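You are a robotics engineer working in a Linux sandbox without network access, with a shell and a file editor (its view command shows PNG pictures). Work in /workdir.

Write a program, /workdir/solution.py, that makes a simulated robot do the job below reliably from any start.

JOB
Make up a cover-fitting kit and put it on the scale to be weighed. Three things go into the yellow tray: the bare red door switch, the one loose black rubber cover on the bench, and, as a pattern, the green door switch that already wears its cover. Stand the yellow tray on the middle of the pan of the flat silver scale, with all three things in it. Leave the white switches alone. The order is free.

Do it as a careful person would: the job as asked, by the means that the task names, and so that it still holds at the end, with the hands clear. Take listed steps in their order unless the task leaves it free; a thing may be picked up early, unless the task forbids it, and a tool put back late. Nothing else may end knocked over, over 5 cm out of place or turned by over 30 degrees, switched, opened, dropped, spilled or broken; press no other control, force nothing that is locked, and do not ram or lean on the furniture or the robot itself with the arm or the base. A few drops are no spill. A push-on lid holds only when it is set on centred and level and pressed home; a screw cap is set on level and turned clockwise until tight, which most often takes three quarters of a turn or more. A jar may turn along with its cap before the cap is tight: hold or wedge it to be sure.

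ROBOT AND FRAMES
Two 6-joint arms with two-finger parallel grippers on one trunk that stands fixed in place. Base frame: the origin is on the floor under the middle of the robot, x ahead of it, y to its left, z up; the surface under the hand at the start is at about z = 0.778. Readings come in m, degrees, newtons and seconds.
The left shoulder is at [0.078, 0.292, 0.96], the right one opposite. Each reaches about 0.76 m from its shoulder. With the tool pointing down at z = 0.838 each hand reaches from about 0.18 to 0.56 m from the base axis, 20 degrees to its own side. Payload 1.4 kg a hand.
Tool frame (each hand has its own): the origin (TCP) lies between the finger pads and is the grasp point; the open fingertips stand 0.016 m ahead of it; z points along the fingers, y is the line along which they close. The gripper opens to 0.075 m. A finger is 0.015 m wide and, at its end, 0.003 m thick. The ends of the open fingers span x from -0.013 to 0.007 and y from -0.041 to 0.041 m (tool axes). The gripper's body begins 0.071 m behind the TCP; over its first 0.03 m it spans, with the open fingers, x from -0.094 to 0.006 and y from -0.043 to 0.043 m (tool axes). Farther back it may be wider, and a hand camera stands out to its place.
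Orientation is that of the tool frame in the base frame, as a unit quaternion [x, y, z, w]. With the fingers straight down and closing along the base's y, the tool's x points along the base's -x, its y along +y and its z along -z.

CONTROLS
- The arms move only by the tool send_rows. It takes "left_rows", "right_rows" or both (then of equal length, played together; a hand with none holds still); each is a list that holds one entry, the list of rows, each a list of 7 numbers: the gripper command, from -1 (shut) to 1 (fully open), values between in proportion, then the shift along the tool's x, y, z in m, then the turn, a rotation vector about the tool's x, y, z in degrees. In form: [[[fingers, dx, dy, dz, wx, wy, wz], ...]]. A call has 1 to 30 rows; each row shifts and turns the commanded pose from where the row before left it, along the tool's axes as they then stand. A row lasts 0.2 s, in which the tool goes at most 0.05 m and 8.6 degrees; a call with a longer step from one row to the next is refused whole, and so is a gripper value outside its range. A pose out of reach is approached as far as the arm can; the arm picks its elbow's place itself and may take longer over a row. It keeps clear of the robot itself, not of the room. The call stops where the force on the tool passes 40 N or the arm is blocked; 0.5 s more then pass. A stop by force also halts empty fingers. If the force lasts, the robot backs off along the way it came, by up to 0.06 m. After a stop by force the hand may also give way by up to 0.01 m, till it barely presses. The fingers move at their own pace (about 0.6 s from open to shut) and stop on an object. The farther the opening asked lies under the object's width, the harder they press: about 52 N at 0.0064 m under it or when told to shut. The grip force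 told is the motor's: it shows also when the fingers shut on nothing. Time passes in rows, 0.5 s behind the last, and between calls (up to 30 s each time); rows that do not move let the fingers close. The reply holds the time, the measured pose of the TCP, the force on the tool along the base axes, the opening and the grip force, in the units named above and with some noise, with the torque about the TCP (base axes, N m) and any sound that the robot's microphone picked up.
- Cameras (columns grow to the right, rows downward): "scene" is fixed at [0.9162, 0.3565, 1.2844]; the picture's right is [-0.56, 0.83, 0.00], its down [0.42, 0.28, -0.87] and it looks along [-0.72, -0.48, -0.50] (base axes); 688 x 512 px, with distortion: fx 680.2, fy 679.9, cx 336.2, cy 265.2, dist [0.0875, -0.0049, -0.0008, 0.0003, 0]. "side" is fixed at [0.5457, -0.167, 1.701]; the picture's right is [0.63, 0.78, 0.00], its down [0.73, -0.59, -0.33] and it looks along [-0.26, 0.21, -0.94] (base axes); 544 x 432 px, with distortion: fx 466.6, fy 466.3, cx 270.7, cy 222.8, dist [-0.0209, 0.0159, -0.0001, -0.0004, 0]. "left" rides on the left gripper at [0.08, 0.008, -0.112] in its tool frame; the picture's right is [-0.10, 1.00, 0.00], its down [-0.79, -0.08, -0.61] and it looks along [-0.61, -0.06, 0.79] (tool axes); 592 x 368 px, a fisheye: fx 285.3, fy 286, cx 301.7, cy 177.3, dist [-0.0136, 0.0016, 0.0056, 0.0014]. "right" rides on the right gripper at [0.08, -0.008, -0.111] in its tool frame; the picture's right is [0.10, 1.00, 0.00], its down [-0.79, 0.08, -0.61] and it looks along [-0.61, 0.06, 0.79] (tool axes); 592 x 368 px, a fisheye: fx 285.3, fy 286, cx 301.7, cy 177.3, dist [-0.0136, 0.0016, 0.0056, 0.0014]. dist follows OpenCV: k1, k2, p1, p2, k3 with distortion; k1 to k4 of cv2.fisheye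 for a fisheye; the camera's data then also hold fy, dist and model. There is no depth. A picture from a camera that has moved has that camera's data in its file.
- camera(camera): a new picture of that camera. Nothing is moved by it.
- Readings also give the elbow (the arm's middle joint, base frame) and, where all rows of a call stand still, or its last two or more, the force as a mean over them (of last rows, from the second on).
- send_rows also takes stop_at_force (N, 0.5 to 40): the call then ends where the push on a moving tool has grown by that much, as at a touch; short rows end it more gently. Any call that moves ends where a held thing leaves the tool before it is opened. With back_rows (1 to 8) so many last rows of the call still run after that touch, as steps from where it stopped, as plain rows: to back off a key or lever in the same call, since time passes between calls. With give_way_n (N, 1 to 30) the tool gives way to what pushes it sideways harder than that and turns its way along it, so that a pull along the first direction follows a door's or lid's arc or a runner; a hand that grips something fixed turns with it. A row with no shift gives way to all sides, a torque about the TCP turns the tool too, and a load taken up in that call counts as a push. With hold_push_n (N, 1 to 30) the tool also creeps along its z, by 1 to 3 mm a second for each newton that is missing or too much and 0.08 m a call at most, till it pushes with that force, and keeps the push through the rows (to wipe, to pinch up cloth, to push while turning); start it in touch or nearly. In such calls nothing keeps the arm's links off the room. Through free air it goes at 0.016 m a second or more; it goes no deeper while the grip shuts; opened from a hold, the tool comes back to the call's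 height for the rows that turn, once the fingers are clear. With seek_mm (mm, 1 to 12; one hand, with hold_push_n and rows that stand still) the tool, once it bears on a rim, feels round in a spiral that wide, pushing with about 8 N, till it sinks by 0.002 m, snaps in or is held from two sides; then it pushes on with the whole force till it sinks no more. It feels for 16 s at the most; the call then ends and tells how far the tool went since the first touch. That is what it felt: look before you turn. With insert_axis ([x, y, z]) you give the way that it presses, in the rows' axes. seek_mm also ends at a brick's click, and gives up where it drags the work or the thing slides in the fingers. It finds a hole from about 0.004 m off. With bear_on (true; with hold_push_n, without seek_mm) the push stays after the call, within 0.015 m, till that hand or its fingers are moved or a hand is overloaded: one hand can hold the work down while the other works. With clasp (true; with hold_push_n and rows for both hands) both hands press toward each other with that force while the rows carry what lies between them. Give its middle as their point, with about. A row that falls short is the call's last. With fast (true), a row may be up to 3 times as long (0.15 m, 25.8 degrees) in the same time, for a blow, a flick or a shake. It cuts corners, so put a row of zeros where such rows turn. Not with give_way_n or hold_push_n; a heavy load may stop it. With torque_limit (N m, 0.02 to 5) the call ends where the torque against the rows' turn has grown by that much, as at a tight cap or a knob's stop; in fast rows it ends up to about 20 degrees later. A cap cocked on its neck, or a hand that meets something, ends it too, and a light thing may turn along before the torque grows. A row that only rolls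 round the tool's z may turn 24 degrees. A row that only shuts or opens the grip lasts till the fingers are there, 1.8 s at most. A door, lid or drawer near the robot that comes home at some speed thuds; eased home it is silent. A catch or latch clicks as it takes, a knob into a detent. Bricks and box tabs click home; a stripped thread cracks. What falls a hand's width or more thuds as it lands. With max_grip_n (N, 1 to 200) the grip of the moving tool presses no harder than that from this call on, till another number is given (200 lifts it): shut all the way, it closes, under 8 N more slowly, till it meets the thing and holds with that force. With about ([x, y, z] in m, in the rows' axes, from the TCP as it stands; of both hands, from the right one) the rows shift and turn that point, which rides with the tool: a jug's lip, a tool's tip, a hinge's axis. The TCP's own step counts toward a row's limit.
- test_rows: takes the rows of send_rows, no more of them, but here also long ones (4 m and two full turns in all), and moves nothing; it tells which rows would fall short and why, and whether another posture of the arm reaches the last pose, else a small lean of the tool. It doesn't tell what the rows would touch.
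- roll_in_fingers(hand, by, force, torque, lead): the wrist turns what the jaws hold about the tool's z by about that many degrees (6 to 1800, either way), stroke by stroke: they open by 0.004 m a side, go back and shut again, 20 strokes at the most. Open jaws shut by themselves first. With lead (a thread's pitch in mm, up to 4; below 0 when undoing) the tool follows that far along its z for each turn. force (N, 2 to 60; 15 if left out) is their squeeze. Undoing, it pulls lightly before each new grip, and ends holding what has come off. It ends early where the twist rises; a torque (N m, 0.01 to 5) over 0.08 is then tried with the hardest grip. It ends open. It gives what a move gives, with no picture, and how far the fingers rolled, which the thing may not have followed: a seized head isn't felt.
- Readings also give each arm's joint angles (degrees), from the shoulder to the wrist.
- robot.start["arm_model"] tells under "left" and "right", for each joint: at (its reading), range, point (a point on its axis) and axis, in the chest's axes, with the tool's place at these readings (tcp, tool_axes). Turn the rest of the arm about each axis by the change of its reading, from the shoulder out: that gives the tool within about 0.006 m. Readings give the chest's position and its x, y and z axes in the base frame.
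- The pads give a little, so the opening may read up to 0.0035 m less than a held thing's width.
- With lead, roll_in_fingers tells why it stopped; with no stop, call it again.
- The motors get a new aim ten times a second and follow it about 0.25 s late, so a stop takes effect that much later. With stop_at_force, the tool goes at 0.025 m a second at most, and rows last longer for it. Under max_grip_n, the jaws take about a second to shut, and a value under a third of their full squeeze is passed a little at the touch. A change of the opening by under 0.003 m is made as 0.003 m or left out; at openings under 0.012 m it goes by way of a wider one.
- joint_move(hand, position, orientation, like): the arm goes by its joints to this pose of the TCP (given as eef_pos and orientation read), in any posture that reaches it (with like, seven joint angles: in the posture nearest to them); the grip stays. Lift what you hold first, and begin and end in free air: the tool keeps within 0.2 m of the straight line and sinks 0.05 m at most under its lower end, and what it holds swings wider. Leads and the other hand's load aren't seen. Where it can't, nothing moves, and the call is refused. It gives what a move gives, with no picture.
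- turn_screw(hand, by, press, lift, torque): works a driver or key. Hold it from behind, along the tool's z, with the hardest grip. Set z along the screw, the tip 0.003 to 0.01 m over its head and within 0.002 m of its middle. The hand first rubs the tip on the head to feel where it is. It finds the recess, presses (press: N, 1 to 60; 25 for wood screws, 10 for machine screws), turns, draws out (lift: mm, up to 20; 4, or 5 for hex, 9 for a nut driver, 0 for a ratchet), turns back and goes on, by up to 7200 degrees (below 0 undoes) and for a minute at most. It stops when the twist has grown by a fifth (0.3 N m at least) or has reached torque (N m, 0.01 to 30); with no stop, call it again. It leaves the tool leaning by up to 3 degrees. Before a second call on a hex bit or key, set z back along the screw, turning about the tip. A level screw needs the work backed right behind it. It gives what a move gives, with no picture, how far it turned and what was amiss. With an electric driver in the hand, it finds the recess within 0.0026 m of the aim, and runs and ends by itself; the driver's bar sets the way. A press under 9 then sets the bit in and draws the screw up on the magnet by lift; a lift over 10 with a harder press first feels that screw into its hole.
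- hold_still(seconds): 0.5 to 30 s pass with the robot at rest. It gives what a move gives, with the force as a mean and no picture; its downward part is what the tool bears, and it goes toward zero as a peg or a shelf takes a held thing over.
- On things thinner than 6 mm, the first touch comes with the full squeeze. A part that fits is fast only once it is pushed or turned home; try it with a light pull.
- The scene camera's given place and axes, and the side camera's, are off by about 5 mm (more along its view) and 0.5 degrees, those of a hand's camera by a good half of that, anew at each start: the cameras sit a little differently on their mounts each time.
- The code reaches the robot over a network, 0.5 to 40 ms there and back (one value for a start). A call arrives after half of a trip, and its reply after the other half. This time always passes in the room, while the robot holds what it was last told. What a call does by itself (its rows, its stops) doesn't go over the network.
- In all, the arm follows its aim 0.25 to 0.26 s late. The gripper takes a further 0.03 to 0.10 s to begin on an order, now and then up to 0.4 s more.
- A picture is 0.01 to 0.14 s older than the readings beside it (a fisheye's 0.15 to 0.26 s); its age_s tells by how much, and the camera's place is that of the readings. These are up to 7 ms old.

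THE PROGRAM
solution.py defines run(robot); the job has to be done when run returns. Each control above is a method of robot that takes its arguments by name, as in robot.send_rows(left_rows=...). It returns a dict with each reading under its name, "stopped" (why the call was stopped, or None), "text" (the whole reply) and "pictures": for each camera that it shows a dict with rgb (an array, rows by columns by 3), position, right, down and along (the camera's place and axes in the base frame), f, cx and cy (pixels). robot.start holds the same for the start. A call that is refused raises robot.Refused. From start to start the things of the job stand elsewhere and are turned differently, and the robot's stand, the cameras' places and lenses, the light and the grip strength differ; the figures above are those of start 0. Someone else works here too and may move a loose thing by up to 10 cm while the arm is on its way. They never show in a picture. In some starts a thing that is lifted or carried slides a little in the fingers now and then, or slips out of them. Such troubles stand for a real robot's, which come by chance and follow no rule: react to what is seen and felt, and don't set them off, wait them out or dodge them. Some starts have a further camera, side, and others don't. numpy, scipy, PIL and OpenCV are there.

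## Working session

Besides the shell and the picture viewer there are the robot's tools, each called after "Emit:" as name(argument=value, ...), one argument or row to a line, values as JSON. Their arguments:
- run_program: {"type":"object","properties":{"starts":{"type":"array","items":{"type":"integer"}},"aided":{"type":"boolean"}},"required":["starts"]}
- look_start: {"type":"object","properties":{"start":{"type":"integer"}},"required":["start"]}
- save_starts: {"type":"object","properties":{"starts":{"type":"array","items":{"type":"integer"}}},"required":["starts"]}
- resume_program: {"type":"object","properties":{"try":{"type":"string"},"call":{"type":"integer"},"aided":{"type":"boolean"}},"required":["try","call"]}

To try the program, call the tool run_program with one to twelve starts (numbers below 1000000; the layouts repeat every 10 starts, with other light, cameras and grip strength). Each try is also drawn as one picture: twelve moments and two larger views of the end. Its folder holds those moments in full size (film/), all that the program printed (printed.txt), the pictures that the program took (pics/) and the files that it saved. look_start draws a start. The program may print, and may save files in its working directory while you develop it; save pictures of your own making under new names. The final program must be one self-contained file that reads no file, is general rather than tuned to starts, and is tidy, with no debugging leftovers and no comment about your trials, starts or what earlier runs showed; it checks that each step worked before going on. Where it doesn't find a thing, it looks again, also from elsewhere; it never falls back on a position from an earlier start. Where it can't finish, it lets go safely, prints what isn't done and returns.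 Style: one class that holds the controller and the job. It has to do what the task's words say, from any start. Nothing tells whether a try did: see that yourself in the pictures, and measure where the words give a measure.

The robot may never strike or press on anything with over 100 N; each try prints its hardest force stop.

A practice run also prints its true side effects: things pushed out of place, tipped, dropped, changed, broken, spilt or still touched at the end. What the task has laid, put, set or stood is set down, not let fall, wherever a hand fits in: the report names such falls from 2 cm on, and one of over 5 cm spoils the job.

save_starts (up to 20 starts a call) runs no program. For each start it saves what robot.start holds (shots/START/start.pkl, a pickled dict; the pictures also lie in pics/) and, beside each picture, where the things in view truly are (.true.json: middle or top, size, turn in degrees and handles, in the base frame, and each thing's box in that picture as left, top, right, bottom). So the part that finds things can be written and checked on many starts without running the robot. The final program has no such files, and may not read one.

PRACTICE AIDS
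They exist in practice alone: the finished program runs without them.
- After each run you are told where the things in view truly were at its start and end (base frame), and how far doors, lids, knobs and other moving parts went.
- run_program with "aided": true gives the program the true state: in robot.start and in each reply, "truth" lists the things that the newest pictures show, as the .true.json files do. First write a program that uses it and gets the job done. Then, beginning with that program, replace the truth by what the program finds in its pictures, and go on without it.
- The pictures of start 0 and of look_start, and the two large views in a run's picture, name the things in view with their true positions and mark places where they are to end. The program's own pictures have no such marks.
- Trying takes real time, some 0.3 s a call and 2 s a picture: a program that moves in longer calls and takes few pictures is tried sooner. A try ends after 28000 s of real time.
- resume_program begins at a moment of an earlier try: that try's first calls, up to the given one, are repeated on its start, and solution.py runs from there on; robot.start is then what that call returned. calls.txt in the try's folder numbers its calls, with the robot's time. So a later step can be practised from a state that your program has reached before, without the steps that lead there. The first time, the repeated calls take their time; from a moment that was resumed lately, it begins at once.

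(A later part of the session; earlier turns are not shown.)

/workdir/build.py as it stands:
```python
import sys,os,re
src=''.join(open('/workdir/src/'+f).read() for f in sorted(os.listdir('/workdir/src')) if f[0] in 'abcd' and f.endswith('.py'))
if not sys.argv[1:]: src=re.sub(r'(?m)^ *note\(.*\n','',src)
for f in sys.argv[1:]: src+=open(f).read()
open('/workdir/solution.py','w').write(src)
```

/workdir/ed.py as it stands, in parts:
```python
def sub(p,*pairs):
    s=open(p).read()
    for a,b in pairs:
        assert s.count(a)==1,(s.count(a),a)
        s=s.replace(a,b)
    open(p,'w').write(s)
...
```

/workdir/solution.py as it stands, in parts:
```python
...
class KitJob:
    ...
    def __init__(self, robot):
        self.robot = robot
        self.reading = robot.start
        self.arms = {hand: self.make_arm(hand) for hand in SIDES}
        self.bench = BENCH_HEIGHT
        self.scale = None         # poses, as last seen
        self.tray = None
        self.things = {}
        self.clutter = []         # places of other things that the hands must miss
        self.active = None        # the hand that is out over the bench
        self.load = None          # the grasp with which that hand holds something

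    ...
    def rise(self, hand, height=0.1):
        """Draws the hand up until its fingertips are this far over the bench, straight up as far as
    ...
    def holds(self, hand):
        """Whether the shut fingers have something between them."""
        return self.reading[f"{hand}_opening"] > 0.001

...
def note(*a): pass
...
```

```bash
cd /workdir && cat src/d_job.py
```

```text
    # ------------------------------------------------------------------------ keeping track

    def in_tray(self, name):
        pose = self.things.get(name)
        if pose is None or self.tray is None:
            return False
        inside = footprint_distance(transform(pose, MODELS[name].points), self.tray, TRAY) < 0.003
        return inside.mean() > 0.9

    def pan(self):
        return self.scale @ make_pose((SCALE.pan, 0, SCALE.height))

    def tray_on_pan(self, within=CENTRED):
        if self.tray is None or self.scale is None:
            return False
        off = self.tray[:3, 3] - self.pan()[:3, 3]
        return np.hypot(*off[:2]) < within and abs(off[2]) < 0.008 and lean(self.tray) < 4

    def set_tray(self, pose):
        """Notes the tray's pose, and gives how far it lies from the last one. What is in it moves along."""
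        if self.tray is None:
            self.tray = pose
            return np.inf
        if pose[:3, 0] @ self.tray[:3, 0] < 0:
            pose = pose @ upright(0, 0, 0, np.pi)
        for name in filter(self.in_tray, MODELS):
            self.things[name] = pose @ np.linalg.inv(self.tray) @ self.things[name]
        corners = block(-TRAY.half[0], TRAY.half[0], TRAY.half[1], 0, TRAY.height)
        moved = np.linalg.norm((transform(pose, corners) - transform(self.tray, corners))[:, :2], axis=1).max()
        self.tray = pose
        return moved

    def take_stock(self, views, names, within=np.inf):
        """Updates the tray, the scale and the named things from new views."""
        tray = None
        for recent in (views[-4:], views, views[:4]):
            tray = self.fit_tray(recent, self.tray) if tray is None and recent else tray
        if tray is None:
            self.tray = None
        else:
            self.set_tray(tray)
        scale = None if self.scale is None else self.find_button(views, [self.scale])
        scale = self.find_scale(views) if scale is None else scale
        self.scale = self.scale if scale is None else scale
        for name in names:
            self.things[name] = self.find(name, views, within)
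        note("stock", *[(k, None if p is None else (p[:3, 3], round(np.degrees(heading(p))), round(lean(p), 1))) for k, p in [("tray", tray), ("scale", scale), *self.things.items()]])

    def survey(self, stops, calibrate=False):
        """Looks over the whole bench with both hands."""
        views = [view for hand in SIDES for view in self.tour(hand, stops)]
        if calibrate and not self.calibrate(views):
            views += [view for hand in SIDES for view in self.tour(hand, WIDE_SURVEY)]
            if not self.calibrate(views):
                raise RuntimeError("the hand cameras' views do not agree")
        self.take_stock(views, [name for name in MODELS if not self.in_tray(name)])
        ours = [pose[:2, 3] for pose in self.things.values() if pose is not None]
        self.clutter = [place for place in self.blobs(views, "black")
                        if all(np.hypot(*(place[:2] - xy)) > 0.03 for xy in ours)]

    def inspect(self):
        """Looks into the tray from several sides, and ends with the hand drawn well back."""
        xy = (self.pan() if self.tray is None else self.tray)[:2, 3]
        hand = "left" if xy[1] > 0 else "right"
        radial = np.degrees(np.arctan2(*(xy - self.arms[hand].points[0, :2])[::-1]))
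        for _ in range(3):
            views = [self.look_at(hand, xy + (ahead, 0), radial + swing, distance, tilt)
                     for ahead, swing, distance, tilt in INSPECTION]
            views = [view for view in views if view]
            if not views:
                raise RuntimeError("the tray cannot be looked at")
            tray = self.fit_tray(views, self.tray)
            note("inspect", tray is not None and [round(self.tray_share(tray, [view], 20), 2) for view in views], self.pose(hand)[:3, 3])
            if tray is not None and all(self.tray_share(tray, [view], 20) > 0.6 for view in (views[0], views[-1])):
                break   # otherwise it was moved between the views
        self.take_stock(views, list(filter(self.in_tray, MODELS)), within=0.2)

    # ------------------------------------------------------------------------ planning

    def clearance(self, points, floor, without=()):
        """How far each set of points keeps from all that stands up from a floor of this height."""
        solids = [(upright(*place[:2], self.bench, 0), CLUTTER) for place in self.clutter]
        solids += [footprint(transform(pose, MODELS[name].points)) for name, pose in self.things.items()
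                   if pose is not None and name not in without]
        solids += [(pose, shape) for name, pose, shape in (("scale", self.scale, SCALE), ("tray", self.tray, TRAY))
                   if pose is not None and name not in without]
        gaps = np.full(points.shape[:-2], 0.03)
        bounds = points[..., :2].reshape(-1, 2).T
        middle, spread = (bounds.max(1) + bounds.min(1)) / 2, np.hypot(*np.ptp(bounds, axis=1)) / 2
        for pose, shape in solids:
            if pose[2, 3] + shape.height > floor + 0.004 and footprint_distance(middle, pose, shape) < spread:
                beside = footprint_distance(points, pose, shape)
                if shape is TRAY:
                    beside = np.abs(beside + 0.002) - 0.002
                above = (points - pose[:3, 3]) @ pose[:3, 2] - shape.height
                gaps = np.minimum(gaps, np.maximum(beside, above).min(-1))
        return gaps

    def strain(self, hand, poses, lift, back=0.0):
        """The drawback of stretching the arm to each pose, also when lifted or drawn back from
        there; infinite where that is out of reach."""
        angles, fine = self.inverse(hand, poses)
        elbow = angles[:, 2]
        for others in (raised(poses, lift), drawn_back(poses, back)):
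            more, also_fine = self.inverse(hand, others, angles)
            fine, elbow = fine & also_fine, np.minimum(elbow, more[:, 2])
        return np.where(fine, 3 * ramp(np.degrees(elbow), 55, 30) ** 2, np.inf)

    def distrust(self, hand, poses):
        """The drawback of grasps like ones that have failed more than once."""
        gaps = [pose_gap(poses, grasp.pose) for grasp in self.failed if grasp.hand == hand]
        return 4 * np.maximum(sum((distance < 0.03) & (angle < 20) for distance, angle in gaps) - 1, 0)

    @staticmethod
    def crowding(gaps, wanted=0.012):
        """The drawback of passing this close to something."""
        return np.where(gaps > 0.001, 10 * (1 - np.minimum(gaps / wanted, 1)) ** 2, np.inf)

    def grasps(self, name, hands):
        """Ways to take a small thing, the best first: the tool's pose, and the thing's in the tool."""
        model, pose, found = MODELS[name], self.things[name], []
        floor = float(self.support(transform(pose, model.balance[None])[0]))
        options = np.array(list(product((0, 180), (-12, 0, 12), range(-20, 41, 5))))
        for (axis, point, width, drawback), spare in product(model.grips, (0.026, 0.012)):
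            line, opening = pose[:3, axis], min(FULL_OPENING, width + spare)
            if abs(line[2]) > 0.5:
                continue
            rotations = tool_rotation(np.degrees(np.arctan2(-line[0], line[1])) + options[:, 0] + options[:, 1],
                                      options[:, 2])
            poses = make_pose(transform(pose, np.array([point])) - rotations @ PAD, rotations)
            deeper = np.minimum(transform(poses, hand_points(opening))[..., 2].min(1) - floor, 0.006)
            poses[:, :3, 3] -= rotations[:, :, 2] * (deeper / rotations[:, 2, 2])[:, None]
            swept = np.vstack([hand_points(opening), hand_points(opening) - (0, 0, 0.03), hand_points(width)])
            costs = (drawback + 100 * (0.026 - spare) + np.abs(options[:, 1]) / 8 + ((options[:, 2] - 5) / 18) ** 2
                     + self.crowding(self.clearance(transform(poses, swept), floor, [name])))
            for hand in hands:
                totals = costs + self.strain(hand, poses, 0.04, 0.075) + self.distrust(hand, poses)
                found += [SimpleNamespace(hand=hand, pose=tool, held=np.linalg.inv(tool) @ pose,
                                          opening=opening, width=width, cost=cost)
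                          for tool, cost in zip(poses, totals) if cost < np.inf]
        return sorted(found, key=lambda grasp: grasp.cost)

    def slots(self, name):
        """Places on the tray's floor, and for each how much of the room for other things it wastes."""
        slots = transform(self.tray, np.array(list(product(
            np.linspace(-0.06, 0.06, 17), np.linspace(-0.036, 0.036, 9), [TRAY.floor]))))
        others = [other for other in MODELS if other != name]
        free = -footprint_distance(slots, self.tray, TRAY)
        for other in filter(self.in_tray, others):
            free = np.minimum(free, footprint_distance(slots, *footprint(
                transform(self.things[other], MODELS[other].points))))
        left = np.clip(np.linalg.norm(slots[:, None] - slots, axis=-1) - 0.024, 0, np.maximum(free, 0))
        room = np.mean(left ** 4, axis=1) ** 0.25 * (not all(map(self.in_tray, others)))
        return slots[free > 0.015], 400 * (room.max() - room[free > 0.015])

    def placing(self, name, grasp):
        """Where the hand lets go of a thing that it holds like this, and the drawback of that."""
        thing, (slots, waste) = transform(grasp.held, MODELS[name].outline), self.slots(name)
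        points = np.vstack([hand_points(min(FULL_OPENING, grasp.width + 0.012)), thing])
        options = np.array(list(product(range(0, 360, 15), (-10, 0, 10))))
        squared = heading(self.tray) - np.arctan2(grasp.pose[1, 1], grasp.pose[0, 1])
        rotations = (turn(np.outer(squared + np.radians(options[:, 0]), [0, 0, 1])) @ grasp.pose[:3, :3]
                     @ turn(np.outer(np.radians(options[:, 1]), [0, 1, 0])))
        heights = rotations[:, 2] @ points.T
        poses = make_pose(slots[:, None] - rotations @ (thing.min(0) + thing.max(0)) / 2, rotations)
        poses[..., 2, 3] = slots[:, 2:] - heights.min(1) + 0.0045
        poses = poses.reshape(-1, 4, 4)
        low = (heights - heights.min(1, keepdims=True)).min(0) < TRAY.height + 0.012
        gaps = self.clearance(transform(poses, points[low]), self.tray[2, 3] + TRAY.floor, [name])
        costs = ((np.abs(options[:, 1]) / 10 + 3 * (rotations[:, 2, 2] > -0.76) + waste[:, None]).ravel()
                 + self.crowding(gaps, 0.009) + self.crowding(gaps, 0.03) * (0.05 if waste.any() else 0.3))
        order = np.argsort(costs)[:np.isfinite(costs).sum()]
        best, lowest = None, np.inf
        for first in range(0, len(order), 150):
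            batch = order[first:first + 150]
            if costs[batch[0]] > lowest - 0.5:
                break
            totals = costs[batch] + self.strain(grasp.hand, poses[batch], 0.055)
            if totals.min() < lowest:
                best, lowest = poses[batch[np.argmin(totals)]], totals.min()
        return best, lowest

    def plan_fetch(self, name, hands):
        """The best way to take a small thing with which it can also be set down in the tray."""
        best, lowest, tried = None, np.inf, []
        for grasp in self.grasps(name, hands):
            if grasp.cost > lowest - 1.5:
                break
            alike = [other for other in tried if other.width == grasp.width]
            if len(alike) < (16 if best is None else 6) and all(
                    grasp.hand != other.hand or pose_gap(grasp.pose, other.pose)[1] > 14 for other in alike):
                tried.append(grasp)
                cost = grasp.cost + self.placing(name, grasp)[1]
                if cost < lowest:
                    best, lowest = grasp, cost
        return best

    def plan_tray(self, hands):
        """The best way to pinch a wall of the tray with which it can also be stood on the pan."""
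        options = np.array(list(product(range(0, 360, 90), (0, 180), (-0.025, 0, 0.025), range(-10, 31, 5))))
        walls = make_pose(rotation=turn(np.outer(np.radians(options[:, 0]), [0, 0, 1])))
        rotations = tool_rotation(options[:, 1], options[:, 3])
        spots = np.c_[options[:, 2], np.where(options[:, 0] % 180, *TRAY.half) - 0.0015,
                      np.full(len(options), TRAY.height - 0.016)]
        grips = walls @ make_pose(spots - rotations @ PAD, rotations)
        poses, opening, found = self.tray @ grips, 0.03, []
        costs = (60 * np.abs(options[:, 2]) + np.abs(options[:, 3]) / 15
                 + self.crowding(self.clearance(transform(poses, hand_points(opening)), self.bench, ["tray"])))
        for hand in hands:
            taking = costs + self.strain(hand, poses, 0.045, 0.07) + self.distrust(hand, poses)
            fine = np.flatnonzero(taking < np.inf)
            for end, skew in product((90, -90), (0, -12, 12, -24, 24) if len(fine) else ()):
                goal = self.pan() @ upright(0, 0, 0, np.radians(end + skew))
                totals = (taking[fine] + self.strain(hand, goal @ grips[fine], 0.04)
                          + abs(skew) / 8 + pose_gap(goal, self.tray)[1] / 60)
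                found += [SimpleNamespace(hand=hand, pose=poses[k], held=np.linalg.inv(grips[k]),
                                          opening=opening, goal=goal, cost=cost)
                          for k, cost in zip(fine, totals) if cost < np.inf]
        return min(found, key=lambda grasp: grasp.cost, default=None)

    # ------------------------------------------------------------------------ handling

    def approach(self, what, plan, look_again):
        """Brings the open fingers round a thing in stages, looking at it anew at each. plan gives a
        grasp for some hands; look_again gives the thing's pose in a view and how far it has moved."""
        hands = list(SIDES)
        for _ in range(4):
            self.grasp = grasp = plan(hands) or plan(list(SIDES))
            if grasp is None:
                raise RuntimeError(f"there is no way to take the {what}")
            hand, hands = grasp.hand, [grasp.hand]
            note("grasp", what, hand, grasp.pose[:3, 3], grasp.pose[:3, 2], grasp.pose[:3, 1], round(grasp.cost, 1))
            self.use(hand)
            self.arms[hand].opening = FULL_OPENING
            distance, angle = pose_gap(self.pose(hand), drawn_back(grasp.pose, 0.07))
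            if distance > 0.03 or angle > 20:
                self.rise(hand)
                self.go(hand, self.lifted(hand, drawn_back(grasp.pose, 0.07)), straight=False)
            for back, opening in ((0.07, FULL_OPENING), (0.037, grasp.opening)):
                self.arms[hand].opening = opening
                self.go(hand, drawn_back(grasp.pose, back), 0.0045, stride=0.014)
                view = self.photo(hand)
                seen, moved = look_again(view)
                grasp.pose = seen @ np.linalg.inv(grasp.held)
                note("  moved", moved)
                if moved > 0.008:
                    break
            else:
                if not self.descend(grasp, view):
                    raise RuntimeError(f"the fingers met something on their way down to the {what}")
                return grasp
        raise RuntimeError(f"the {what} does not stay in one place")

    def descend(self, grasp, view):
        """The last stage, down to a thing that was seen in this view; tells whether it got there."""
        hand, up = grasp.hand, -grasp.pose[:3, 2]
        left = self.lower(hand, grasp.pose, up)
        if 0.0028 < left < 0.009:   # the bench is nearer than reckoned, and so is the thing that lies on it
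            note("  bench met", left)
            sight = view.camera[:3, 3] - grasp.pose[:3, 3]
            grasp.pose = make_pose(sight * left / sight[2]) @ grasp.pose
            self.go(hand, drawn_back(grasp.pose, 0.02), 0.006, stride=0.014)
            left = self.lower(hand, grasp.pose, up)
        note("  left", left, (self.pose(hand) - grasp.pose)[:3, 3], self.reading[f"{hand}_ft_force"])
        grasp.held = np.linalg.inv(self.pose(hand)) @ grasp.pose @ grasp.held
        return left < 0.004

    def lifted(self, hand, pose):
        """A pose at travelling height, as nearly over this one as the hand can get."""
        high = raised(pose, max(0.0, self.bench + CARRY_HEIGHT - transform(pose, hand_points(0))[:, 2].min()))
        inward = (self.arms[hand].points[0] - pose[:3, 3]) * [1, 1, 0]
        options = make_pose(np.outer(np.arange(0, 0.3, 0.01), inward)) @ high
        return options[np.argmax(self.inverse(hand, options)[1])]

    def release(self, hand):
        """Opens the fingers just enough and draws the hand up."""
        self.grip(hand, min(FULL_OPENING, self.reading[f"{hand}_opening"] + 0.014))
        self.grasp, self.loaded = None, False
        self.rise(hand)
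        self.arms[hand].opening = FULL_OPENING

    def look_at_tray(self, view):
        """Refits the standing tray in one view; gives its pose and how far it has moved."""
        tray = self.fit_tray([view], self.tray)
        if tray is None:
            raise RuntimeError("the tray is not where it was")
        moved = self.set_tray(tray)
        return self.tray, moved

    def move_tray(self):
        def follow():
            """The tray's pose in the hand, from a new picture."""
            expected = self.pose(hand) @ held
            seen = self.fit_tray([self.photo(hand)], expected, loose=True)
            note("  in hand", None if seen is None else ((seen - expected)[:3, 3], np.degrees(turn_vector(seen[:3, :3] @ expected[:3, :3].T))))
            if seen is None or seen[2, 3] < expected[2, 3] - 0.022:
                raise RuntimeError("the tray is not in the hand")
            self.set_tray(seen)
            return np.linalg.inv(self.pose(hand)) @ self.tray

        grasp = self.approach("tray", self.plan_tray, self.look_at_tray)
        hand, held, height = grasp.hand, grasp.held, 0.024
        self.loaded = True
        self.grip(hand, 0, max_grip_n=FIRM_GRIP)
        note("  shut", self.reading[f"{hand}_opening"])
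        if not self.holds(hand):
            raise RuntimeError("the fingers missed the tray's wall")
        lift = max(grasp.goal[2, 3], self.tray[2, 3]) + height - self.tray[2, 3]
        self.go(hand, raised(grasp.pose, lift), 0.006, stride=0.012)
        held = follow()
        self.go(hand, raised(upright(*self.tray[:2, 3], grasp.goal[2, 3], heading(self.tray)), height)
                @ np.linalg.inv(held), 0.006)
        for _ in range(3):
            self.go(hand, raised(grasp.goal, height) @ np.linalg.inv(held), 0.003)
            held = follow()
            if pose_gap(self.tray, raised(grasp.goal, height))[0] < 0.004:
                break
        left = self.lower(hand, raised(grasp.goal, -0.002) @ np.linalg.inv(held))
        note("  left", left, self.reading[f"{hand}_ft_force"])
        self.set_tray(self.pose(hand) @ held)
        if left > 0.015:
            raise RuntimeError("the tray did not get down to the pan")
        self.release(hand)

    def fetch(self, name):
        def look_again(view):
            before, points = self.things[name], MODELS[name].points
            seen = self.find(name, [view], 0.035)
            if seen is None and self.visible(view, transform(before, points)[None])[1].mean() < 0.7:
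                return before, 0.0   # it is hidden from here, so the earlier views have to do
            self.things[name] = seen = self.find(name, [view], 0.15) if seen is None else seen
            if seen is None:
                raise RuntimeError(f"the {name} is not where it was")
            return seen, np.linalg.norm(transform(seen, points) - transform(before, points), axis=1).max()

        grasp = self.approach(name, lambda hands: self.plan_fetch(name, hands), look_again)
        hand = grasp.hand
        self.loaded, self.things[name] = True, None
        opening = self.grip(hand, 0, max_grip_n=SOFT_GRIP)
        note("  shut", opening, self.reading[f"{hand}_grip_force"])
        grasp.width = opening + 0.002
        if not self.rise(hand, CARRY_HEIGHT) or not self.holds(hand):
            raise RuntimeError(f"the {name} did not come up with the fingers")
        for _ in range(4):
            goal = self.placing(name, grasp)[0]
            if goal is None:
                raise RuntimeError(f"there is no room for the {name} in the tray")
            note("  place", goal[:3, 3], goal[:3, 2], goal[:3, 1])
            self.go(hand, self.lifted(hand, goal), 0.005, straight=False)
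            before = self.tray
            moved = self.look_at_tray(self.photo(hand))[1]
            note("  tray moved", moved, self.reading[f"{hand}_opening"])
            if moved < 0.008:
                break
        goal = upright(*(self.tray - before)[:2, 3], 0, 0) @ goal
        self.go(hand, raised(goal, 0.054), 0.004, stride=0.012)
        left = self.lower(hand, goal)
        note("  left", left, (self.pose(hand) - goal)[:3, 3], self.reading[f"{hand}_ft_force"], self.reading[f"{hand}_opening"])
        if left > 0.015 or not self.holds(hand):
            raise RuntimeError(f"the {name} did not get down to the tray's floor")
        self.things[name] = self.pose(hand) @ grasp.held
        self.release(hand)

    def holds(self, hand):
        """Whether the shut fingers have something between them."""
        return self.reading[f"{hand}_opening"] > 0.001

    def let_go(self):
        """Puts back whatever is in the hand and draws the hand clear."""
        hand, grasp, self.grasp = self.active, self.grasp, None
        if grasp is not None:
            self.failed.append(grasp)
        if self.loaded and self.holds(hand):
            try:
                self.rise(hand, CARRY_HEIGHT)
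                self.go(hand, self.lifted(hand, grasp.pose), straight=False)
                self.lower(hand, grasp.pose)
            except RuntimeError as error:
                print(f"While putting back: {error}.")
                pose = self.pose(hand)
                self.lower(hand, raised(pose, grasp.pose[2, 3] - pose[2, 3]))
        if self.loaded:
            self.release(hand)
        elif hand is not None:
            self.rise(hand)

    # ------------------------------------------------------------------------ the job

    def undone(self):
        return ["tray"] * (not self.tray_on_pan()) + [name for name in MODELS if not self.in_tray(name)]

    def step(self, part):
        """Tries one part of the job, after looking for whatever it needs that is lost."""
        def lost():
            return self.tray is None or (self.scale if part == "tray" else self.things.get(part)) is None

        for stops in (SURVEY, WIDE_SURVEY):
            if lost():
                self.survey(stops)
        if lost():
            raise RuntimeError("not everything for it was found")
        if part == "tray" and not self.tray_on_pan():
            self.move_tray()
        elif part != "tray" and not self.in_tray(part):
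            self.fetch(part)
        self.inspect()
        if part == "tray" and self.tray_on_pan() and not self.tray_on_pan(CENTRED / 2):
            self.move_tray()
            self.inspect()

    def work(self):
        self.survey(SURVEY, calibrate=True)
        attempts = dict.fromkeys(["tray", *MODELS], 0)
        failures = attempts.copy()
        while parts := [part for part in self.undone() if attempts[part] < 8]:
            part = min(parts, key=lambda part: failures[part] // 3)
            attempts[part] += 1
            try:
                self.step(part)
            except (RuntimeError, self.robot.Refused) as error:
                print(f"Setback with the {part}: {error}.")
                note(f"Setback with the {part}: {error}.")
                failures[part] += 1
                self.let_go()
                self.survey(SURVEY)
                if not self.undone():
                    self.inspect()

    def run(self):
        def attempt(action, *arguments):
            try:
                action(*arguments)
            except (RuntimeError, self.robot.Refused) as error:
                print(f"Stopped: {error}.")

        attempt(self.work)
        attempt(self.let_go)
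        if not self.undone():
            print("The tray stands on the middle of the pan with all three things in it.")
            return
        for hand in SIDES:
            attempt(self.park, hand)
        for part in self.undone():
            print("Not done: the tray is not on the middle of the pan." if part == "tray"
                  else f"Not done: the {part} is not in the tray.")


def run(robot):
    KitJob(robot).run()
```

```bash
cd /workdir && cat src/c_see.py; cat ed.py dev_tail.py dev_slip.py
```

```text
    # ------------------------------------------------------------------------ looking

    def photo(self, hand):
        picture = self.robot.camera(camera=hand)["pictures"][hand]
        view = SimpleNamespace(hand=hand, picture=picture, angles=self.joints(hand),
                               read=self.read_pose(hand), opening=self.reading[f"{hand}_opening"],
                               error=np.eye(4))
        return self.develop(view)

    def develop(self, view):
        """Works out where a picture was taken from and which colours it shows."""
        arm = self.arms[view.hand]
        view.camera = self.true_pose(view.hand, view.angles, view.read) @ arm.mount @ view.error
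        view.clear = clear_pixels(view.picture, arm.mount, view.opening, 3)
        view.colours = colour_maps(view.picture["rgb"], arm.white)
        view.tray_rays = tray_edge_rays(view)
        return view

    def look_at(self, hand, xy, yaw, distance, tilt=-15, sideways=0):
        """A picture of a spot on the bench, as steeply from above as the arm can manage from the
        given tilt on; None if there is no such place."""
        options = np.array(list(product(np.arange(tilt, 45, 4), (0.7, 0.8, 0.9, 1, 1.1, 1.2))))
        rotations = tool_rotation(yaw, options[:, 0], sideways)
        sight = np.array([-0.39, 0, 0.92])   # passes the fingers, high in the picture
        back = self.arms[hand].mount[:3, 3] + distance * options[:, 1:] * sight
        poses = make_pose(np.r_[xy, self.bench] - np.einsum("nij,nj->ni", rotations, back), rotations)
        lowest = transform(poses, hand_points(FULL_OPENING))[..., 2].min(1)
        usable = self.inverse(hand, poses)[1] & (lowest > self.bench + 0.09) & (poses[:, 0, 3] > 0.21)
        if not usable.any():
            return None
        self.use(hand)
        self.rise(hand)
        cost = options[:, 0] + 60 * np.abs(1 - options[:, 1])
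        self.go(hand, poses[np.argmin(np.where(usable, cost, np.inf))], 0.03, straight=False, stride=0.04)
        return self.photo(hand)

    def tour(self, hand, stops):
        """Pictures from stops: (x and y from the middle, yaw, distance, tilt, sideways tilt), as
        for the left hand."""
        side = SIDES[hand]
        views = [self.look_at(hand, MIDDLE + (x, side * y), side * yaw, distance, tilt, side * sideways)
                 for x, y, yaw, distance, tilt, sideways in stops]
        return [view for view in views if view]

    # ------------------------------------------------------------------------ calibration

    def finger_marks(self, hand, views):
        """The fingertips and the fingers' outer corners: tool points, their pixels, and which
        pixel coordinates tell something."""
        picture, mount = views[0].picture, self.arms[hand].mount
        backlit = np.percentile([view.picture["rgb"].max(2) for view in views], 75, axis=0)
        backlit = np.pad(backlit, 60, mode="edge").astype(np.uint8)
        points, pixels, told = [], [], []
        for side, is_tip in product((-1, 1), (True, False)):
            y, z = (0.0025, 0.016) if is_tip else (0.026, -0.062)
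            point = np.array([FINGER_FRONT, side * (views[0].opening / 2 + y), z])
            pixel, centre = project(picture, mount, np.array([point, point * [1, 0, 1]]))
            outward = (0, -1) if is_tip else (np.sign(pixel[0] - centre[0]), 0)
            left, top = np.round(pixel).astype(int) - 30
            window = cv2.resize(backlit[top + 60:top + 120, left + 60:left + 120], None, fx=4, fy=4)
            dark = cv2.threshold(window, 0, 1, cv2.THRESH_BINARY_INV | cv2.THRESH_OTSU)[1]
            _, labels, stats, _ = cv2.connectedComponentsWithStats(dark)
            finger = np.argwhere(labels == 1 + np.argmax(stats[1:, cv2.CC_STAT_AREA]))[:, ::-1]
            end = finger[finger @ outward >= (finger @ outward).max() - 3].mean(0)
            points.append(point)
            pixels.append((end + 0.5) / 4 - 0.5 + (left, top))
            told.append((True, is_tip))
        return np.array(points), np.array(pixels), np.array(told)

    def match_features(self, views):
        """Rays to the same spots of the room in pairs of views: both indices and both rays."""
        sift, matcher, found, matches = cv2.SIFT_create(contrastThreshold=0.02), cv2.BFMatcher(), [], []
        for view in views:
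            mask = clear_pixels(view.picture, self.arms[view.hand].mount, view.opening, 14)
            keys, descriptors = sift.detectAndCompute(
                cv2.cvtColor(view.picture["rgb"], cv2.COLOR_RGB2GRAY), np.uint8(mask))
            pixels = np.array([key.pt for key in keys]).reshape(-1, 2) - 0.25
            found.append((pixel_rays(view.picture, pixels), descriptors))
        for (i, (rays_a, a)), (j, (rays_b, b)) in combinations(enumerate(found), 2):
            if min(len(rays_a), len(rays_b)) < 2:
                continue
            back = [m.trainIdx for m in matcher.match(b, a)]
            pairs = [m for m, second in matcher.knnMatch(a, b, k=2)
                     if m.distance < 0.75 * second.distance and back[m.trainIdx] == m.queryIdx]
            matches += [(i, j, rays_a[m.queryIdx], rays_b[m.trainIdx])
                        for m in sorted(pairs, key=lambda m: m.distance)[:50]]
        return [np.array(column) for column in zip(*matches)]

    def bench_white(self, views):
        """The colour of the pale bench top in one camera."""
        grid = area_grid()[::4, ::4] + (0, 0, self.bench)
        colours = np.vstack([
            sample(view.picture["rgb"], pixels)[sample(view.clear, pixels) > 0.99].astype(float)
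            for view in views for pixels in [project(view.picture, view.camera, grid)]])
        pale = colours[np.ptp(colours, axis=1) < 0.25 * colours.max(1)]
        level = pale.sum(1)
        return np.median(pale[(level >= np.percentile(level, 45)) & (level <= np.percentile(level, 85))], 0)

    def calibrate(self, views):
        """Finds the errors of the arms' joints, bases and cameras, and a small one of each view's
        own, with which all views agree about the room, the fingers and the tray. Tells whether
        they do."""
        own = {hand: [k for k, view in enumerate(views) if view.hand == hand] for hand in SIDES}
        angles, reads = np.array([v.angles for v in views]), np.array([v.read for v in views])
        marks = {hand: self.finger_marks(hand, [views[k] for k in own[hand]]) for hand in SIDES}
        first, second, rays_a, rays_b = self.match_features(views)
        # The unknowns come in rows of six: each arm's offsets, base and mount, the tray, the views.
        sigma = np.array([[0.015, 0.025, 0.025, 0.05, 0.05, 0.07], [0.004] * 3 + [0.006] * 3,
                          [0.004] * 3 + [0.003] * 3] * 2 + [[1, 1, 0.0005, 0.008, 0.008, 1]]
                         + [[0.001] * 3 + [0.003] * 3] * len(views))

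        def apply(x):
            rows = np.r_[x, np.zeros(sigma.size - len(x))].reshape(-1, 6)
            poses, cameras = make_pose(rows[:, :3], turn(rows[:, 3:])), np.empty_like(reads)
            for k, (hand, arm) in enumerate(self.arms.items()):
                shoulder = make_pose(arm.points[0])
                arm.offsets, arm.mount = rows[3 * k], arm.given_mount @ poses[3 * k + 2]
                arm.base = shoulder @ poses[3 * k + 1] @ np.linalg.inv(shoulder)
                cameras[own[hand]] = self.true_pose(hand, angles[own[hand]], reads[own[hand]]) @ arm.mount
            return cameras @ poses[7:], poses[6], poses[7:]

        def misfits(x, owners, rays):
            cameras, tray, _ = apply(x)
            a = np.einsum("nij,nj->ni", cameras[first, :3, :3], rays_a)
            b = np.einsum("nij,nj->ni", cameras[second, :3, :3], rays_b)
            base = cameras[first, :3, 3] - cameras[second, :3, 3]
            normal_a, normal_b = np.cross(base, a), np.cross(base, b)
            room = 1000 * (normal_a * b).sum(1) / np.sqrt((normal_a ** 2 + normal_b ** 2).sum(1) + 1e-8)
            fingers = [(project(views[own[hand][0]].picture, self.arms[hand].mount, points) - pixels)[told]
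                       for hand, (points, pixels, told) in marks.items()]
            outline = tray_misfit(tray, cameras[owners, :3, 3],
                                  np.einsum("nij,nj->ni", cameras[owners, :3, :3], rays))
            return np.concatenate([room, *fingers, outline])

        def solve(x, scales, seen=()):
            owners = np.array([k for k in seen for _ in views[k].tray_rays[::3]], int)
            rays = np.vstack([np.zeros((0, 3))] + [views[k].tray_rays[::3] for k in seen])
            weights = np.r_[np.full(len(first), 0.1 if len(x) > 42 else len(views) / len(first)),
                            np.ones(12), np.full(len(owners), 0.1)]
            expected = np.where(np.arange(len(x)) // 6 == 6, x, 0)
            x = robust_fit(lambda x: misfits(x, owners, rays), x, sigma.flat[:len(x)], scales, weights, expected)
            for view, error in zip(views, apply(x)[2]):
                view.error = error
                self.develop(view)
            return x, np.mean(np.abs(misfits(x, owners, rays)[:len(first)]) < 4)

        x, _ = solve(np.zeros(42), (100, 60, 30, 15, 8, 6))
        for hand, arm in self.arms.items():
            arm.white = self.bench_white([views[k] for k in own[hand]])
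        x, agreeing = solve(np.r_[x, np.zeros(6 * len(views))], (8, 5, 3, 3, 3))
        tray, seen = None, []
        for start in range(0, len(views) - 2, 3):   # the tray may have been moved on the way
            pose = self.fit_tray(views[start:start + 4])
            if pose is not None and lean(pose) < 4:
                agree = [k for k, view in enumerate(views) if self.tray_share(pose, [view], 15) > 0.6]
                if len(agree) > len(seen):
                    tray, seen = pose, agree
        note('calibration', None if tray is None else tray[:3, 3], seen, agreeing)
        if len(seen) >= 3:
            if abs(tray[2, 3] - self.bench) > 0.015:
                self.bench = tray[2, 3]
            x[36:42] = *tray[:2, 3], self.bench + 0.001, 0, 0, heading(tray)
            x, agreeing = solve(x, (20, 10, 5, 3, 3), seen)
        return agreeing > 0.35

    # ------------------------------------------------------------------------ finding things

    @staticmethod
    def tray_rays(views):
        return (np.vstack([np.tile(v.camera[:3, 3], (len(v.tray_rays), 1)) for v in views]),
                np.vstack([v.tray_rays @ v.camera[:3, :3].T for v in views]))

    def tray_share(self, tray, views, limit=12):
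        """The share of the outline seen in these views that a tray at this pose accounts for."""
        origins, rays = self.tray_rays(views)
        return np.mean(np.abs(tray_misfit(tray, origins, rays)) < limit) if len(rays) > 20 else 0.0

    def fit_tray(self, views, guess=None, loose=False):
        """The tray's pose from its outline, or None. It is taken to stand level, on the bench or on
        the scale or as high as the guess, unless the outline says otherwise or it is loose in a hand."""
        origins, rays = self.tray_rays(views)
        if len(rays) < 30:
            return None
        every = slice(None, None, 1 + len(rays) // 500)
        origins, rays = origins[every], rays[every]

        def refine(start, sigma, scales):
            def moved(x):
                return make_pose(start[:3, 3] + x[:3], turn(x[3:]) @ start[:3, :3])
            return moved(robust_fit(lambda x: tray_misfit(moved(x), origins, rays), np.zeros(6), sigma,
                                    scales, min(0.02, 3 / len(rays))))

        hits = origins + rays * ((self.bench + 0.03 - origins[:, 2]) / rays[:, 2])[:, None]
        x, y = np.percentile(hits[:, :2], (5, 95), axis=0).mean(0)
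        starts = [upright(x, y, self.bench + z, yaw)
                  for yaw, z in product(np.radians([0, 45, 90, 135]), (0, SCALE.height))]
        for starts in ([guess], starts)[guess is None:2 - loose]:
            fits = [refine(start, (0.1, 0.1, 1e-3, 1e-3, 1e-3, 1), (200, 100, 50, 25, 15, 10)) for start in starts]
            tray = max(fits, key=lambda pose: self.tray_share(pose, views))
            for give in (0.003, 0.02)[loose:]:
                fit = refine(tray, (0.05, 0.05, give, 4 * give, 4 * give, 0.3), (60, 30, 15, 10, 6, 5, 5, 5))
                if self.tray_share(fit, views) > (0.65 if give < 0.01 else 0.5):
                    return fit
        return None

    def visible(self, view, points):
        """Pixels of a grid of points, and how far neither the hand nor the tray hides each."""
        pixels = project(view.picture, view.camera, points)
        clear = sample(view.clear, pixels)
        if self.tray is not None:
            near = footprint_distance(points, self.tray, TRAY) < 0.12
            rays = points[near] - view.camera[:3, 3]
            low = np.clip(points[near][:, 2].mean() - self.tray[2, 3], 0.012, 0.03) if near.any() else 0
            distances = wall_distances(self.tray, view.camera[:3, 3],
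                                       rays / np.linalg.norm(rays, axis=-1, keepdims=True), low)[0]
            clear[near] *= (distances.min(-1) > 0.002) | (distances.max(-1) < -0.004)
        return pixels, clear

    def find_scale(self, views):
        """The scale's pose from the edges of its top, x away from its button, or None."""
        grid = area_grid() + (0, 0, self.bench + SCALE.height)
        edges, cover = np.zeros(grid.shape[:2] + (2,), np.float32), np.zeros(grid.shape[:2], np.float32)
        for view in views:
            pixels, clear = self.visible(view, grid)
            clear *= sample(view.colours["yellow"], pixels) < 0.1
            clear = cv2.erode(clear, np.ones((3, 3)))
            top = cv2.GaussianBlur(np.log(sample(view.picture["rgb"], pixels) + np.float32(20)), (0, 0), 0.7)
            along_x, along_y = np.gradient(top, axis=(0, 1))
            doubled = np.stack([(along_x ** 2 - along_y ** 2).sum(-1), 2 * (along_x * along_y).sum(-1)], -1)
            edges += doubled * (clear / (np.hypot(doubled[..., 0], doubled[..., 1]) + 0.006))[..., None]
            cover += clear
        layers = np.dstack([edges / np.maximum(cover, 1)[..., None], np.minimum(cover, 1)])

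        def cells(x, y, yaw, points):
            return ((points @ turn([0, 0, yaw])[:2, :2].T + (x, y) - grid[0, 0, :2]) / CELL)[..., ::-1]

        def across(values, yaw):
            return values[..., 0] * np.cos(2 * yaw) + values[..., 1] * np.sin(2 * yaw)

        def merit(strengths, shares):
            """All four sides have to show; a side that is mostly hidden counts as a faint one."""
            return np.prod((np.maximum(strengths, 0) + 0.03) / (np.asarray(shares) + 0.12), 0) ** 0.25

        straight = np.linspace(-1, 1, 40)[:, None] * (SCALE.half - SCALE.corner)
        sides = np.array([straight * (0, 1) + (sign * SCALE.half[0], 0) for sign in (-1, 1)]
                         + [straight * (1, 0) + (0, sign * SCALE.half[1]) for sign in (-1, 1)])

        def cost(x):
            values = sample(layers, cells(*x, sides)).mean(1)
            return -merit(across(values, x[2]) * (1, 1, -1, -1), values[:, 2])

        wide, guesses = cv2.GaussianBlur(layers, (0, 0), 1.0), []
        square = np.stack(np.meshgrid(*[np.arange(-0.45, 0.45, 2 * CELL)] * 2, indexing="ij"), -1)
        steps, lengths = np.round(SCALE.half / (2 * CELL)).astype(int), np.int32((SCALE.half - SCALE.corner) / CELL)
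        for yaw in np.radians(np.arange(0, 180, 3)):
            turned = sample(wide, cells(*MIDDLE, yaw, square))
            ends, flanks = cv2.blur(turned, (lengths[1], 1)), cv2.blur(turned, (1, lengths[0]))
            values = np.array([np.roll(ends, steps[0], 0), np.roll(ends, -steps[0], 0),
                               np.roll(flanks, steps[1], 1), np.roll(flanks, -steps[1], 1)])
            merits = merit(across(values, yaw) * np.reshape([1, 1, -1, -1], (4, 1, 1)), values[..., 2])
            best = np.unravel_index(np.argmax(merits), merits.shape)
            guesses.append((merits[best], *(MIDDLE + turn([0, 0, yaw])[:2, :2] @ square[best]), yaw))
        fits = [minimize(cost, x, method="Nelder-Mead", options={
            "initial_simplex": np.vstack([x, x + np.diag([0.003, 0.003, 0.03])]), "xatol": 2e-4, "fatol": 1e-3})
            for x in np.array(sorted(guesses)[-5:])[:, 1:]]
        best = min(fits, key=lambda fit: fit.fun)
        x, y, yaw = best.x
        ways = [upright(x, y, self.bench, yaw + flip) for flip in (0, np.pi)]
        return self.find_button(views, ways) if -best.fun > 0.3 else None

    def find_button(self, views, guesses):
        """Of some guesses at the scale's pose, the one near which its dark button shows best, shifted
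        to fit the button; None if it shows near none."""
        offsets = (np.indices((61, 61, 1))[..., 0].transpose(1, 2, 0) - (30, 30, 0)) * 0.001
        best, darkest = None, 0.07
        for guess in guesses:
            grid, darkness, cover = transform(guess, offsets + np.r_[SCALE.button, SCALE.height]), 0, 0
            for view in views:
                pixels, clear = self.visible(view, grid)
                light = np.log(sample(view.picture["rgb"], pixels).mean(-1) + 20)
                sight = view.camera[:3, 3] - grid[30, 30]
                clear = cv2.erode(clear, np.ones((23, 23))) * (sight[2] / np.linalg.norm(sight)) ** 12   # steep is best
                darkness = darkness + clear * (cv2.blur(light, (29, 29)) - cv2.GaussianBlur(light, (0, 0), 5))
                cover = cover + clear
            darkness = (darkness / (cover + 0.03))[14:-14, 14:-14]
            cell = np.unravel_index(np.argmax(darkness), darkness.shape)
            note("   button", darkness[cell], cell)
            if darkness[cell] > darkest and 0 < min(cell) and max(cell) < len(darkness) - 1:
                best, darkest = guess @ make_pose(offsets[14:-14, 14:-14][cell]), darkness[cell]
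        return best

    def support(self, points):
        """Height of what a small thing at each of these places lies on."""
        heights = np.full(points.shape[:-1], self.bench)
        if self.scale is not None:
            heights[footprint_distance(points, self.scale, SCALE) < 0] += SCALE.height
        if self.tray is not None:
            heights[footprint_distance(points, self.tray, TRAY) < 0] = self.tray[2, 3] + TRAY.floor
        return heights

    def blobs(self, views, colour):
        """Places on the bench where the views agree on a patch of this colour, of about a small
        thing's size."""
        grid = area_grid()
        grid[..., 2] = self.support(grid) + 0.008
        votes = off_bench = cover = 0
        for view in views:
            pixels, clear = self.visible(view, grid)
            votes, cover = votes + clear * sample(view.colours[colour], pixels), cover + clear
            off_bench = off_bench + clear * sample(view.colours["black"] + view.colours["green"], pixels)
        mask = np.uint8(votes > np.maximum(0.55 * cover, 0.7))
        for operation in (cv2.MORPH_CLOSE, cv2.MORPH_OPEN):
            mask = cv2.morphologyEx(mask, operation, np.ones((3, 3)))
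        count, labels = cv2.connectedComponents(mask)
        places = []
        for patch in (np.uint8(labels == label) for label in range(1, count)):
            around = cv2.dilate(patch, np.ones((25, 25))) > cv2.dilate(patch, np.ones((9, 9)))
            if not 60e-6 < patch.sum() * CELL ** 2 < 4500e-6 or off_bench[around].sum() > 0.5 * cover[around].sum():
                continue
            cells = np.argwhere(patch)
            centres = [cells.mean(0)]
            if np.ptp(cells @ np.linalg.svd(cells - centres[0], False)[2][0]) * CELL > 0.056 \
                    or len(cells) * CELL ** 2 > 1400e-6:   # may be two things side by side
                centres += list(cv2.kmeans(np.float32(cells), 2, None, (cv2.TERM_CRITERIA_MAX_ITER, 20, 0),
                                           3, cv2.KMEANS_PP_CENTERS)[2])
            places += [grid[tuple(np.round(centre).astype(int))] for centre in centres]
        return places

    def close_up(self, view, place, colours):
        """A square cut from a view, as if the camera had been aimed at the place."""
        size, pitch = 112, 0.0008
        origin = view.camera[:3, 3]
        distance = np.linalg.norm(place - origin)
        along = (place - origin) / distance
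        right = np.cross(along, view.camera[:3, 1])
        right /= np.linalg.norm(right)
        axes = np.array([right, np.cross(along, right), along])
        offsets = (np.indices((size, size))[::-1].transpose(1, 2, 0) - (size - 1) / 2) * pitch
        pixels, clear = self.visible(view, place + offsets @ axes[:2])
        inner = slice(size // 4, -size // 4)
        return SimpleNamespace(origin=origin, axes=axes, focal=distance / pitch, size=size, clear=clear,
                               worth=clear[inner, inner].mean() ** 4 * -along[2] / distance,
                               colours={c: sample(view.colours[c], pixels) for c in colours})

    def close_ups(self, views, place, colours):
        """The few that show a place best."""
        cuts = sorted((self.close_up(view, place, colours) for view in views), key=lambda cut: -cut.worth)
        return [cut for cut in cuts[:4] if cut.worth > 0.25 * cuts[0].worth]

    @staticmethod
    def draw(cut, parts, pose):
        """For each colour, where the parts of a thing at this pose show in a close-up."""
        colours = list(cut.colours)
        labels = np.zeros((cut.size, cut.size), np.uint8)
        rotation, shift = cut.axes @ pose[:3, :3], cut.axes @ (pose[:3, 3] - cut.origin)
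        for colour, points in parts if rotation[:, 2] @ shift < 0 else parts[::-1]:
            local = points @ rotation.T + shift
            pixels = np.int32(16 * (cut.focal * local[:, :2] / local[:, 2:] + (cut.size - 1) / 2))
            cv2.fillConvexPoly(labels, cv2.convexHull(pixels), colours.index(colour) + 1 if colour else 0, shift=4)
        return {colour: (labels == k + 1).astype(np.float32) for k, colour in enumerate(colours)}

    def fit_thing(self, model, views, place, before=None):
        """The resting pose near a place that best explains the views, and how well (0 to 1). Low
        poses are favoured, and so is the way it lay before."""
        colours = sorted({colour for colour, _ in model.parts if colour})
        cuts = self.close_ups(views, place, colours)
        if not cuts:
            return None, 0.0
        floor = float(self.support(place))
        for cut in cuts:
            cut.gains = {c: cut.clear * (cut.colours[c] + sum(cut.colours.values()) - 1) for c in colours}

        def resting(rest, x):
            rotation = turn([0, 0, x[2]]) @ rest
            position = np.r_[x[:2] - (rotation @ model.centre)[:2], floor - (model.points @ rotation[2]).min()]
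            return make_pose(position, rotation)

        def favour(pose):
            same = before is not None and pose_gap(pose, before)[1] < 25
            return 1 + 0.1 * same - 8 * (pose[2, 3] + pose[2, :3] @ model.balance - floor)

        def rough(rest, yaw):
            pose = resting(rest, np.r_[place[:2], yaw])
            return favour(pose) * sum(
                sum(cv2.matchTemplate(cut.gains[c], drawn[10:-10, 10:-10], cv2.TM_CCORR)
                    for c, drawn in self.draw(cut, model.parts, pose).items()).max() for cut in cuts)

        def cost(x, rest):
            pose = resting(rest, x)
            stray = 1e5 * max(0.0, np.hypot(*(x[:2] - place[:2])) - 0.018)
            return stray - sum(np.vdot(cut.gains[c], drawn) for cut in cuts
                               for c, drawn in self.draw(cut, model.parts, pose).items())

        guesses = sorted(product(model.rests, np.radians(np.arange(0, 360, 15))), key=lambda g: -rough(*g))
        fits = []
        for rest, yaw in guesses[:6]:
            x = np.r_[place[:2], yaw]
            fit = minimize(cost, x, args=(rest,), method="Nelder-Mead", options={
                "initial_simplex": np.vstack([x, x + np.diag([0.004, 0.004, 0.15])]), "maxfev": 90})
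            fits.append((fit.fun * favour(resting(rest, fit.x)), resting(rest, fit.x)))
        pose = min(fits, key=lambda fit: fit[0])[1]
        overlap, shown = np.zeros((2, 2)), np.zeros(2)
        for cut in cuts:
            masks = self.draw(cut, model.parts, pose)
            whole = sum(masks.values())
            around = cv2.dilate(whole, np.ones((13, 13))) * cut.clear
            shown += [(whole * cut.clear).sum(), whole.sum()]
            for k, pair in enumerate([(whole, np.minimum(sum(cut.colours.values()), 1)),
                                      (masks[model.colour], cut.colours[model.colour])]):
                overlap[k] += [(np.minimum(*pair) * around).sum(), (np.maximum(*pair) * around).sum()]
        outline, main = overlap[:, 0] / (overlap[:, 1] + 1)
        return pose, min(outline, main + 0.15) * min(1, 1.6 * shown[0] / (shown[1] + 1))

    def is_worn(self, views, cover):
        """Whether a cover at this pose sits on the green switch, or has a white one showing behind it."""
        for place in self.blobs(views, "green"):
            if np.hypot(*(place[:2] - cover[:2, 3])) < 0.04:
                pose, match = self.fit_thing(MODELS["green switch"], views, place)
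                if match > 0.5 and pose_gap(pose @ make_pose((0, 0, 0.017)), cover)[0] < 0.016:
                    return True
        votes = []
        for cut in self.close_ups(views, cover[:3, 3], ("black", "pale")):
            beside = cv2.dilate(self.draw(cut, MODELS["rubber cover"].parts, cover)["black"], np.ones((9, 9))) > 0
            rim = cv2.erode(cut.clear, np.ones((5, 5)), borderValue=0) < 0.5
            labels = cv2.connectedComponents(np.uint8(cut.colours["pale"] > 0.5))[1]
            patches = set(labels[beside]) - set(labels[rim]) - {0}
            votes.append(any((labels == patch).sum() > 60 for patch in patches))
        return 2 * sum(votes) >= len(votes)

    def find(self, name, views, within=np.inf):
        """The pose of a small thing in these views, anywhere or within a distance of where it was
        last seen; None if it isn't there."""
        model, before, found = MODELS[name], self.things.get(name), []
        for place in self.blobs(views, model.colour):
            if before is None or np.hypot(*(place[:2] - before[:2, 3])) < within:
                pose, match = self.fit_thing(model, views, place, before)
                unmoved = match > 0.5 and before is not None and pose_gap(pose, before)[0] < 0.012
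                note("   fit", name, place, round(match, 2), unmoved, None if pose is None else (pose[:3, 3], round(np.degrees(heading(pose))), round(lean(pose))))
                if unmoved or match > 0.63:
                    found.append((match - 0.1 * (name == "rubber cover" and lean(pose) > 45), unmoved, pose))
        for _, unmoved, pose in sorted(found, key=lambda fit: -fit[0]):
            if unmoved or name != "rubber cover" or not self.is_worn(views, pose):
                return pose
        return None
def sub(p,*pairs):
    s=open(p).read()
    for a,b in pairs:
        assert s.count(a)==1,(s.count(a),a)
        s=s.replace(a,b)
    open(p,'w').write(s)
def between(p,a,b,new):
    s=open(p).read();i=s.index(a);k=s.index(b,i);open(p,'w').write(s[:i]+new+s[k:])
A,B,C,D=('src/a_head.py','src/b_arms.py','src/c_see.py','src/d_job.py')


# ---- development harness
import pickle, time, traceback
class Recorder:
    def __init__(s, robot):
        s.robot, s.start, s.Refused, s.log = robot, robot.start, robot.Refused, []
    def __getattr__(s, name):
        def call(**kw):
            r = getattr(s.robot, name)(**kw)
            s.log.append((name, kw, r))
            return r
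        return call
_notes = open("notes.txt", "w")
def note(*a):
    print(f"[{len(REC.log)}]", *a, file=_notes, flush=True)
main = globals().get('main', run)
def run(robot):
    global REC
    np.set_printoptions(precision=3, suppress=True, linewidth=200)
    REC = Recorder(robot)
    try:
        main(REC)
    except Exception:
        note(traceback.format_exc()); print(traceback.format_exc()[-600:])
    finally:
        pickle.dump(dict(start=robot.start, log=REC.log), open("log.pkl", "wb"))


# ---- development only: fakes slips by opening the fingers in mid-carry
class Slipper:
    def __init__(s, robot):
        s.robot, s.start, s.Refused = robot, robot.start, robot.Refused
        s.rng = np.random.default_rng(int(robot.start["pictures"]["left"]["rgb"].astype(np.int64).sum()))
        s.plan = set(s.rng.choice(5, 2, replace=False)); s.hold = -1; s.left = None
    def camera(s, **kw): return s.robot.camera(**kw)
    def send_rows(s, **kw):
        key = "left_rows" if "left_rows" in kw else "right_rows"
        rows = kw[key][0]
        if rows[0][0] > -1: s.left = None
        if "max_grip_n" in kw:
            s.hold += 1
            s.left = int(s.rng.integers(5, 30)) if s.hold in s.plan else None
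        elif s.left is not None and "stop_at_force" not in kw:
            if s.left < len(rows):
                m, s.left = max(1, s.left), None
                r = s.robot.send_rows(**{key: [rows[:m]]})
                w = r[key[:-4] + "opening"]
                s.robot.send_rows(**{key: [[[min(1, 2 * (w + 0.012) / 0.075 - 1)] + [0] * 6] * 2]})
                r = dict(s.robot.send_rows(**{key: [[[-1] + [0] * 6] * 3]}))
                print("FAKE SLIP", w, r[key[:-4] + "eef_pos"]); note("FAKE SLIP", w, r[key[:-4] + "eef_pos"])
                r["stopped"] = "left the tool"
                return r
            s.left -= len(rows)
        return s.robot.send_rows(**kw)
_run = run
def run(robot): _run(Slipper(robot))
```

```bash
cd /workdir && python - <<'EOF'
from ed import *
sub(D,('''        hand, grasp, self.grasp = self.active, self.grasp, None
        if grasp is not None:
            self.failed.append(grasp)
        if self.loaded and self.holds(hand):''','''        hand, grasp = self.active, self.grasp
        if self.loaded and self.holds(hand):'''),
('''        elif hand is not None:
            self.rise(hand)

''','''        elif hand is not None:
            self.rise(hand)
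        self.grasp = None

'''),
('''            except (RuntimeError, self.robot.Refused) as error:
                print(f"Setback with the {part}: {error}.")
                note(f"Setback with the {part}: {error}.")
                failures[part] += 1
''','''            except self.troubles as error:
                print(f"Setback with the {part}: {error}.")
                note(f"Setback with the {part}: {error}.")
                failures[part] += 1
                if self.grasp is not None:
                    self.failed.append(self.grasp)
'''),
('''            except (RuntimeError, self.robot.Refused) as error:
                print(f"Stopped: {error}.")''','''            except self.troubles as error:
                print(f"Stopped: {error}.")'''),
('''            except RuntimeError as error:
                print(f"While putting back''','''            except self.troubles as error:
                print(f"While putting back'''))
sub(B,('''        self.reading = robot.start
''','''        self.troubles = (RuntimeError, ValueError, cv2.error, robot.Refused)   # what ends a step
        self.reading = robot.start
'''))
EOF
python build.py && python -m py_compile solution.py && grep -n 'note(' solution.py; awk 'length>120{print FILENAME": "FNR": "length}' solution.py; python -m pyflakes solution.py 2>&1 | head; wc -l solution.py; grep -n -i 'truth\|open(\|pickle\|debug\|trial\|start [0-9]' solution.py
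python - <<'EOF'
import ast,re,collections
s=open('/workdir/solution.py').read()
t=ast.parse(s)
names=collections.Counter(re.findall(r'[A-Za-z_]\w*',s))
for n in ast.walk(t):
    if isinstance(n,(ast.FunctionDef,)) and names[n.name]<2: print('unused def',n.name)
    if isinstance(n,ast.FunctionDef):
        st={x.id for x in ast.walk(n) if isinstance(x,ast.Name) and isinstance(x.ctx,ast.Store)}
        ld={x.id for x in ast.walk(n) if isinstance(x,ast.Name) and isinstance(x.ctx,ast.Load)}
        if st-ld-{'_'}: print(n.name,'unused',st-ld-{'_'})
        ar={a.arg for a in n.args.args}-ld-{'self'}
        if ar: print(n.name,'unused args',ar)
for n in t.body:
    if isinstance(n,ast.Assign):
        for x in ast.walk(n.targets[0]):
            if isinstance(x,ast.Name) and names[x.id]<2: print('unused const',x.id)
EOF
```

```text
python3.13: No module named pyflakes
1425 solution.py
unused def __init__
```

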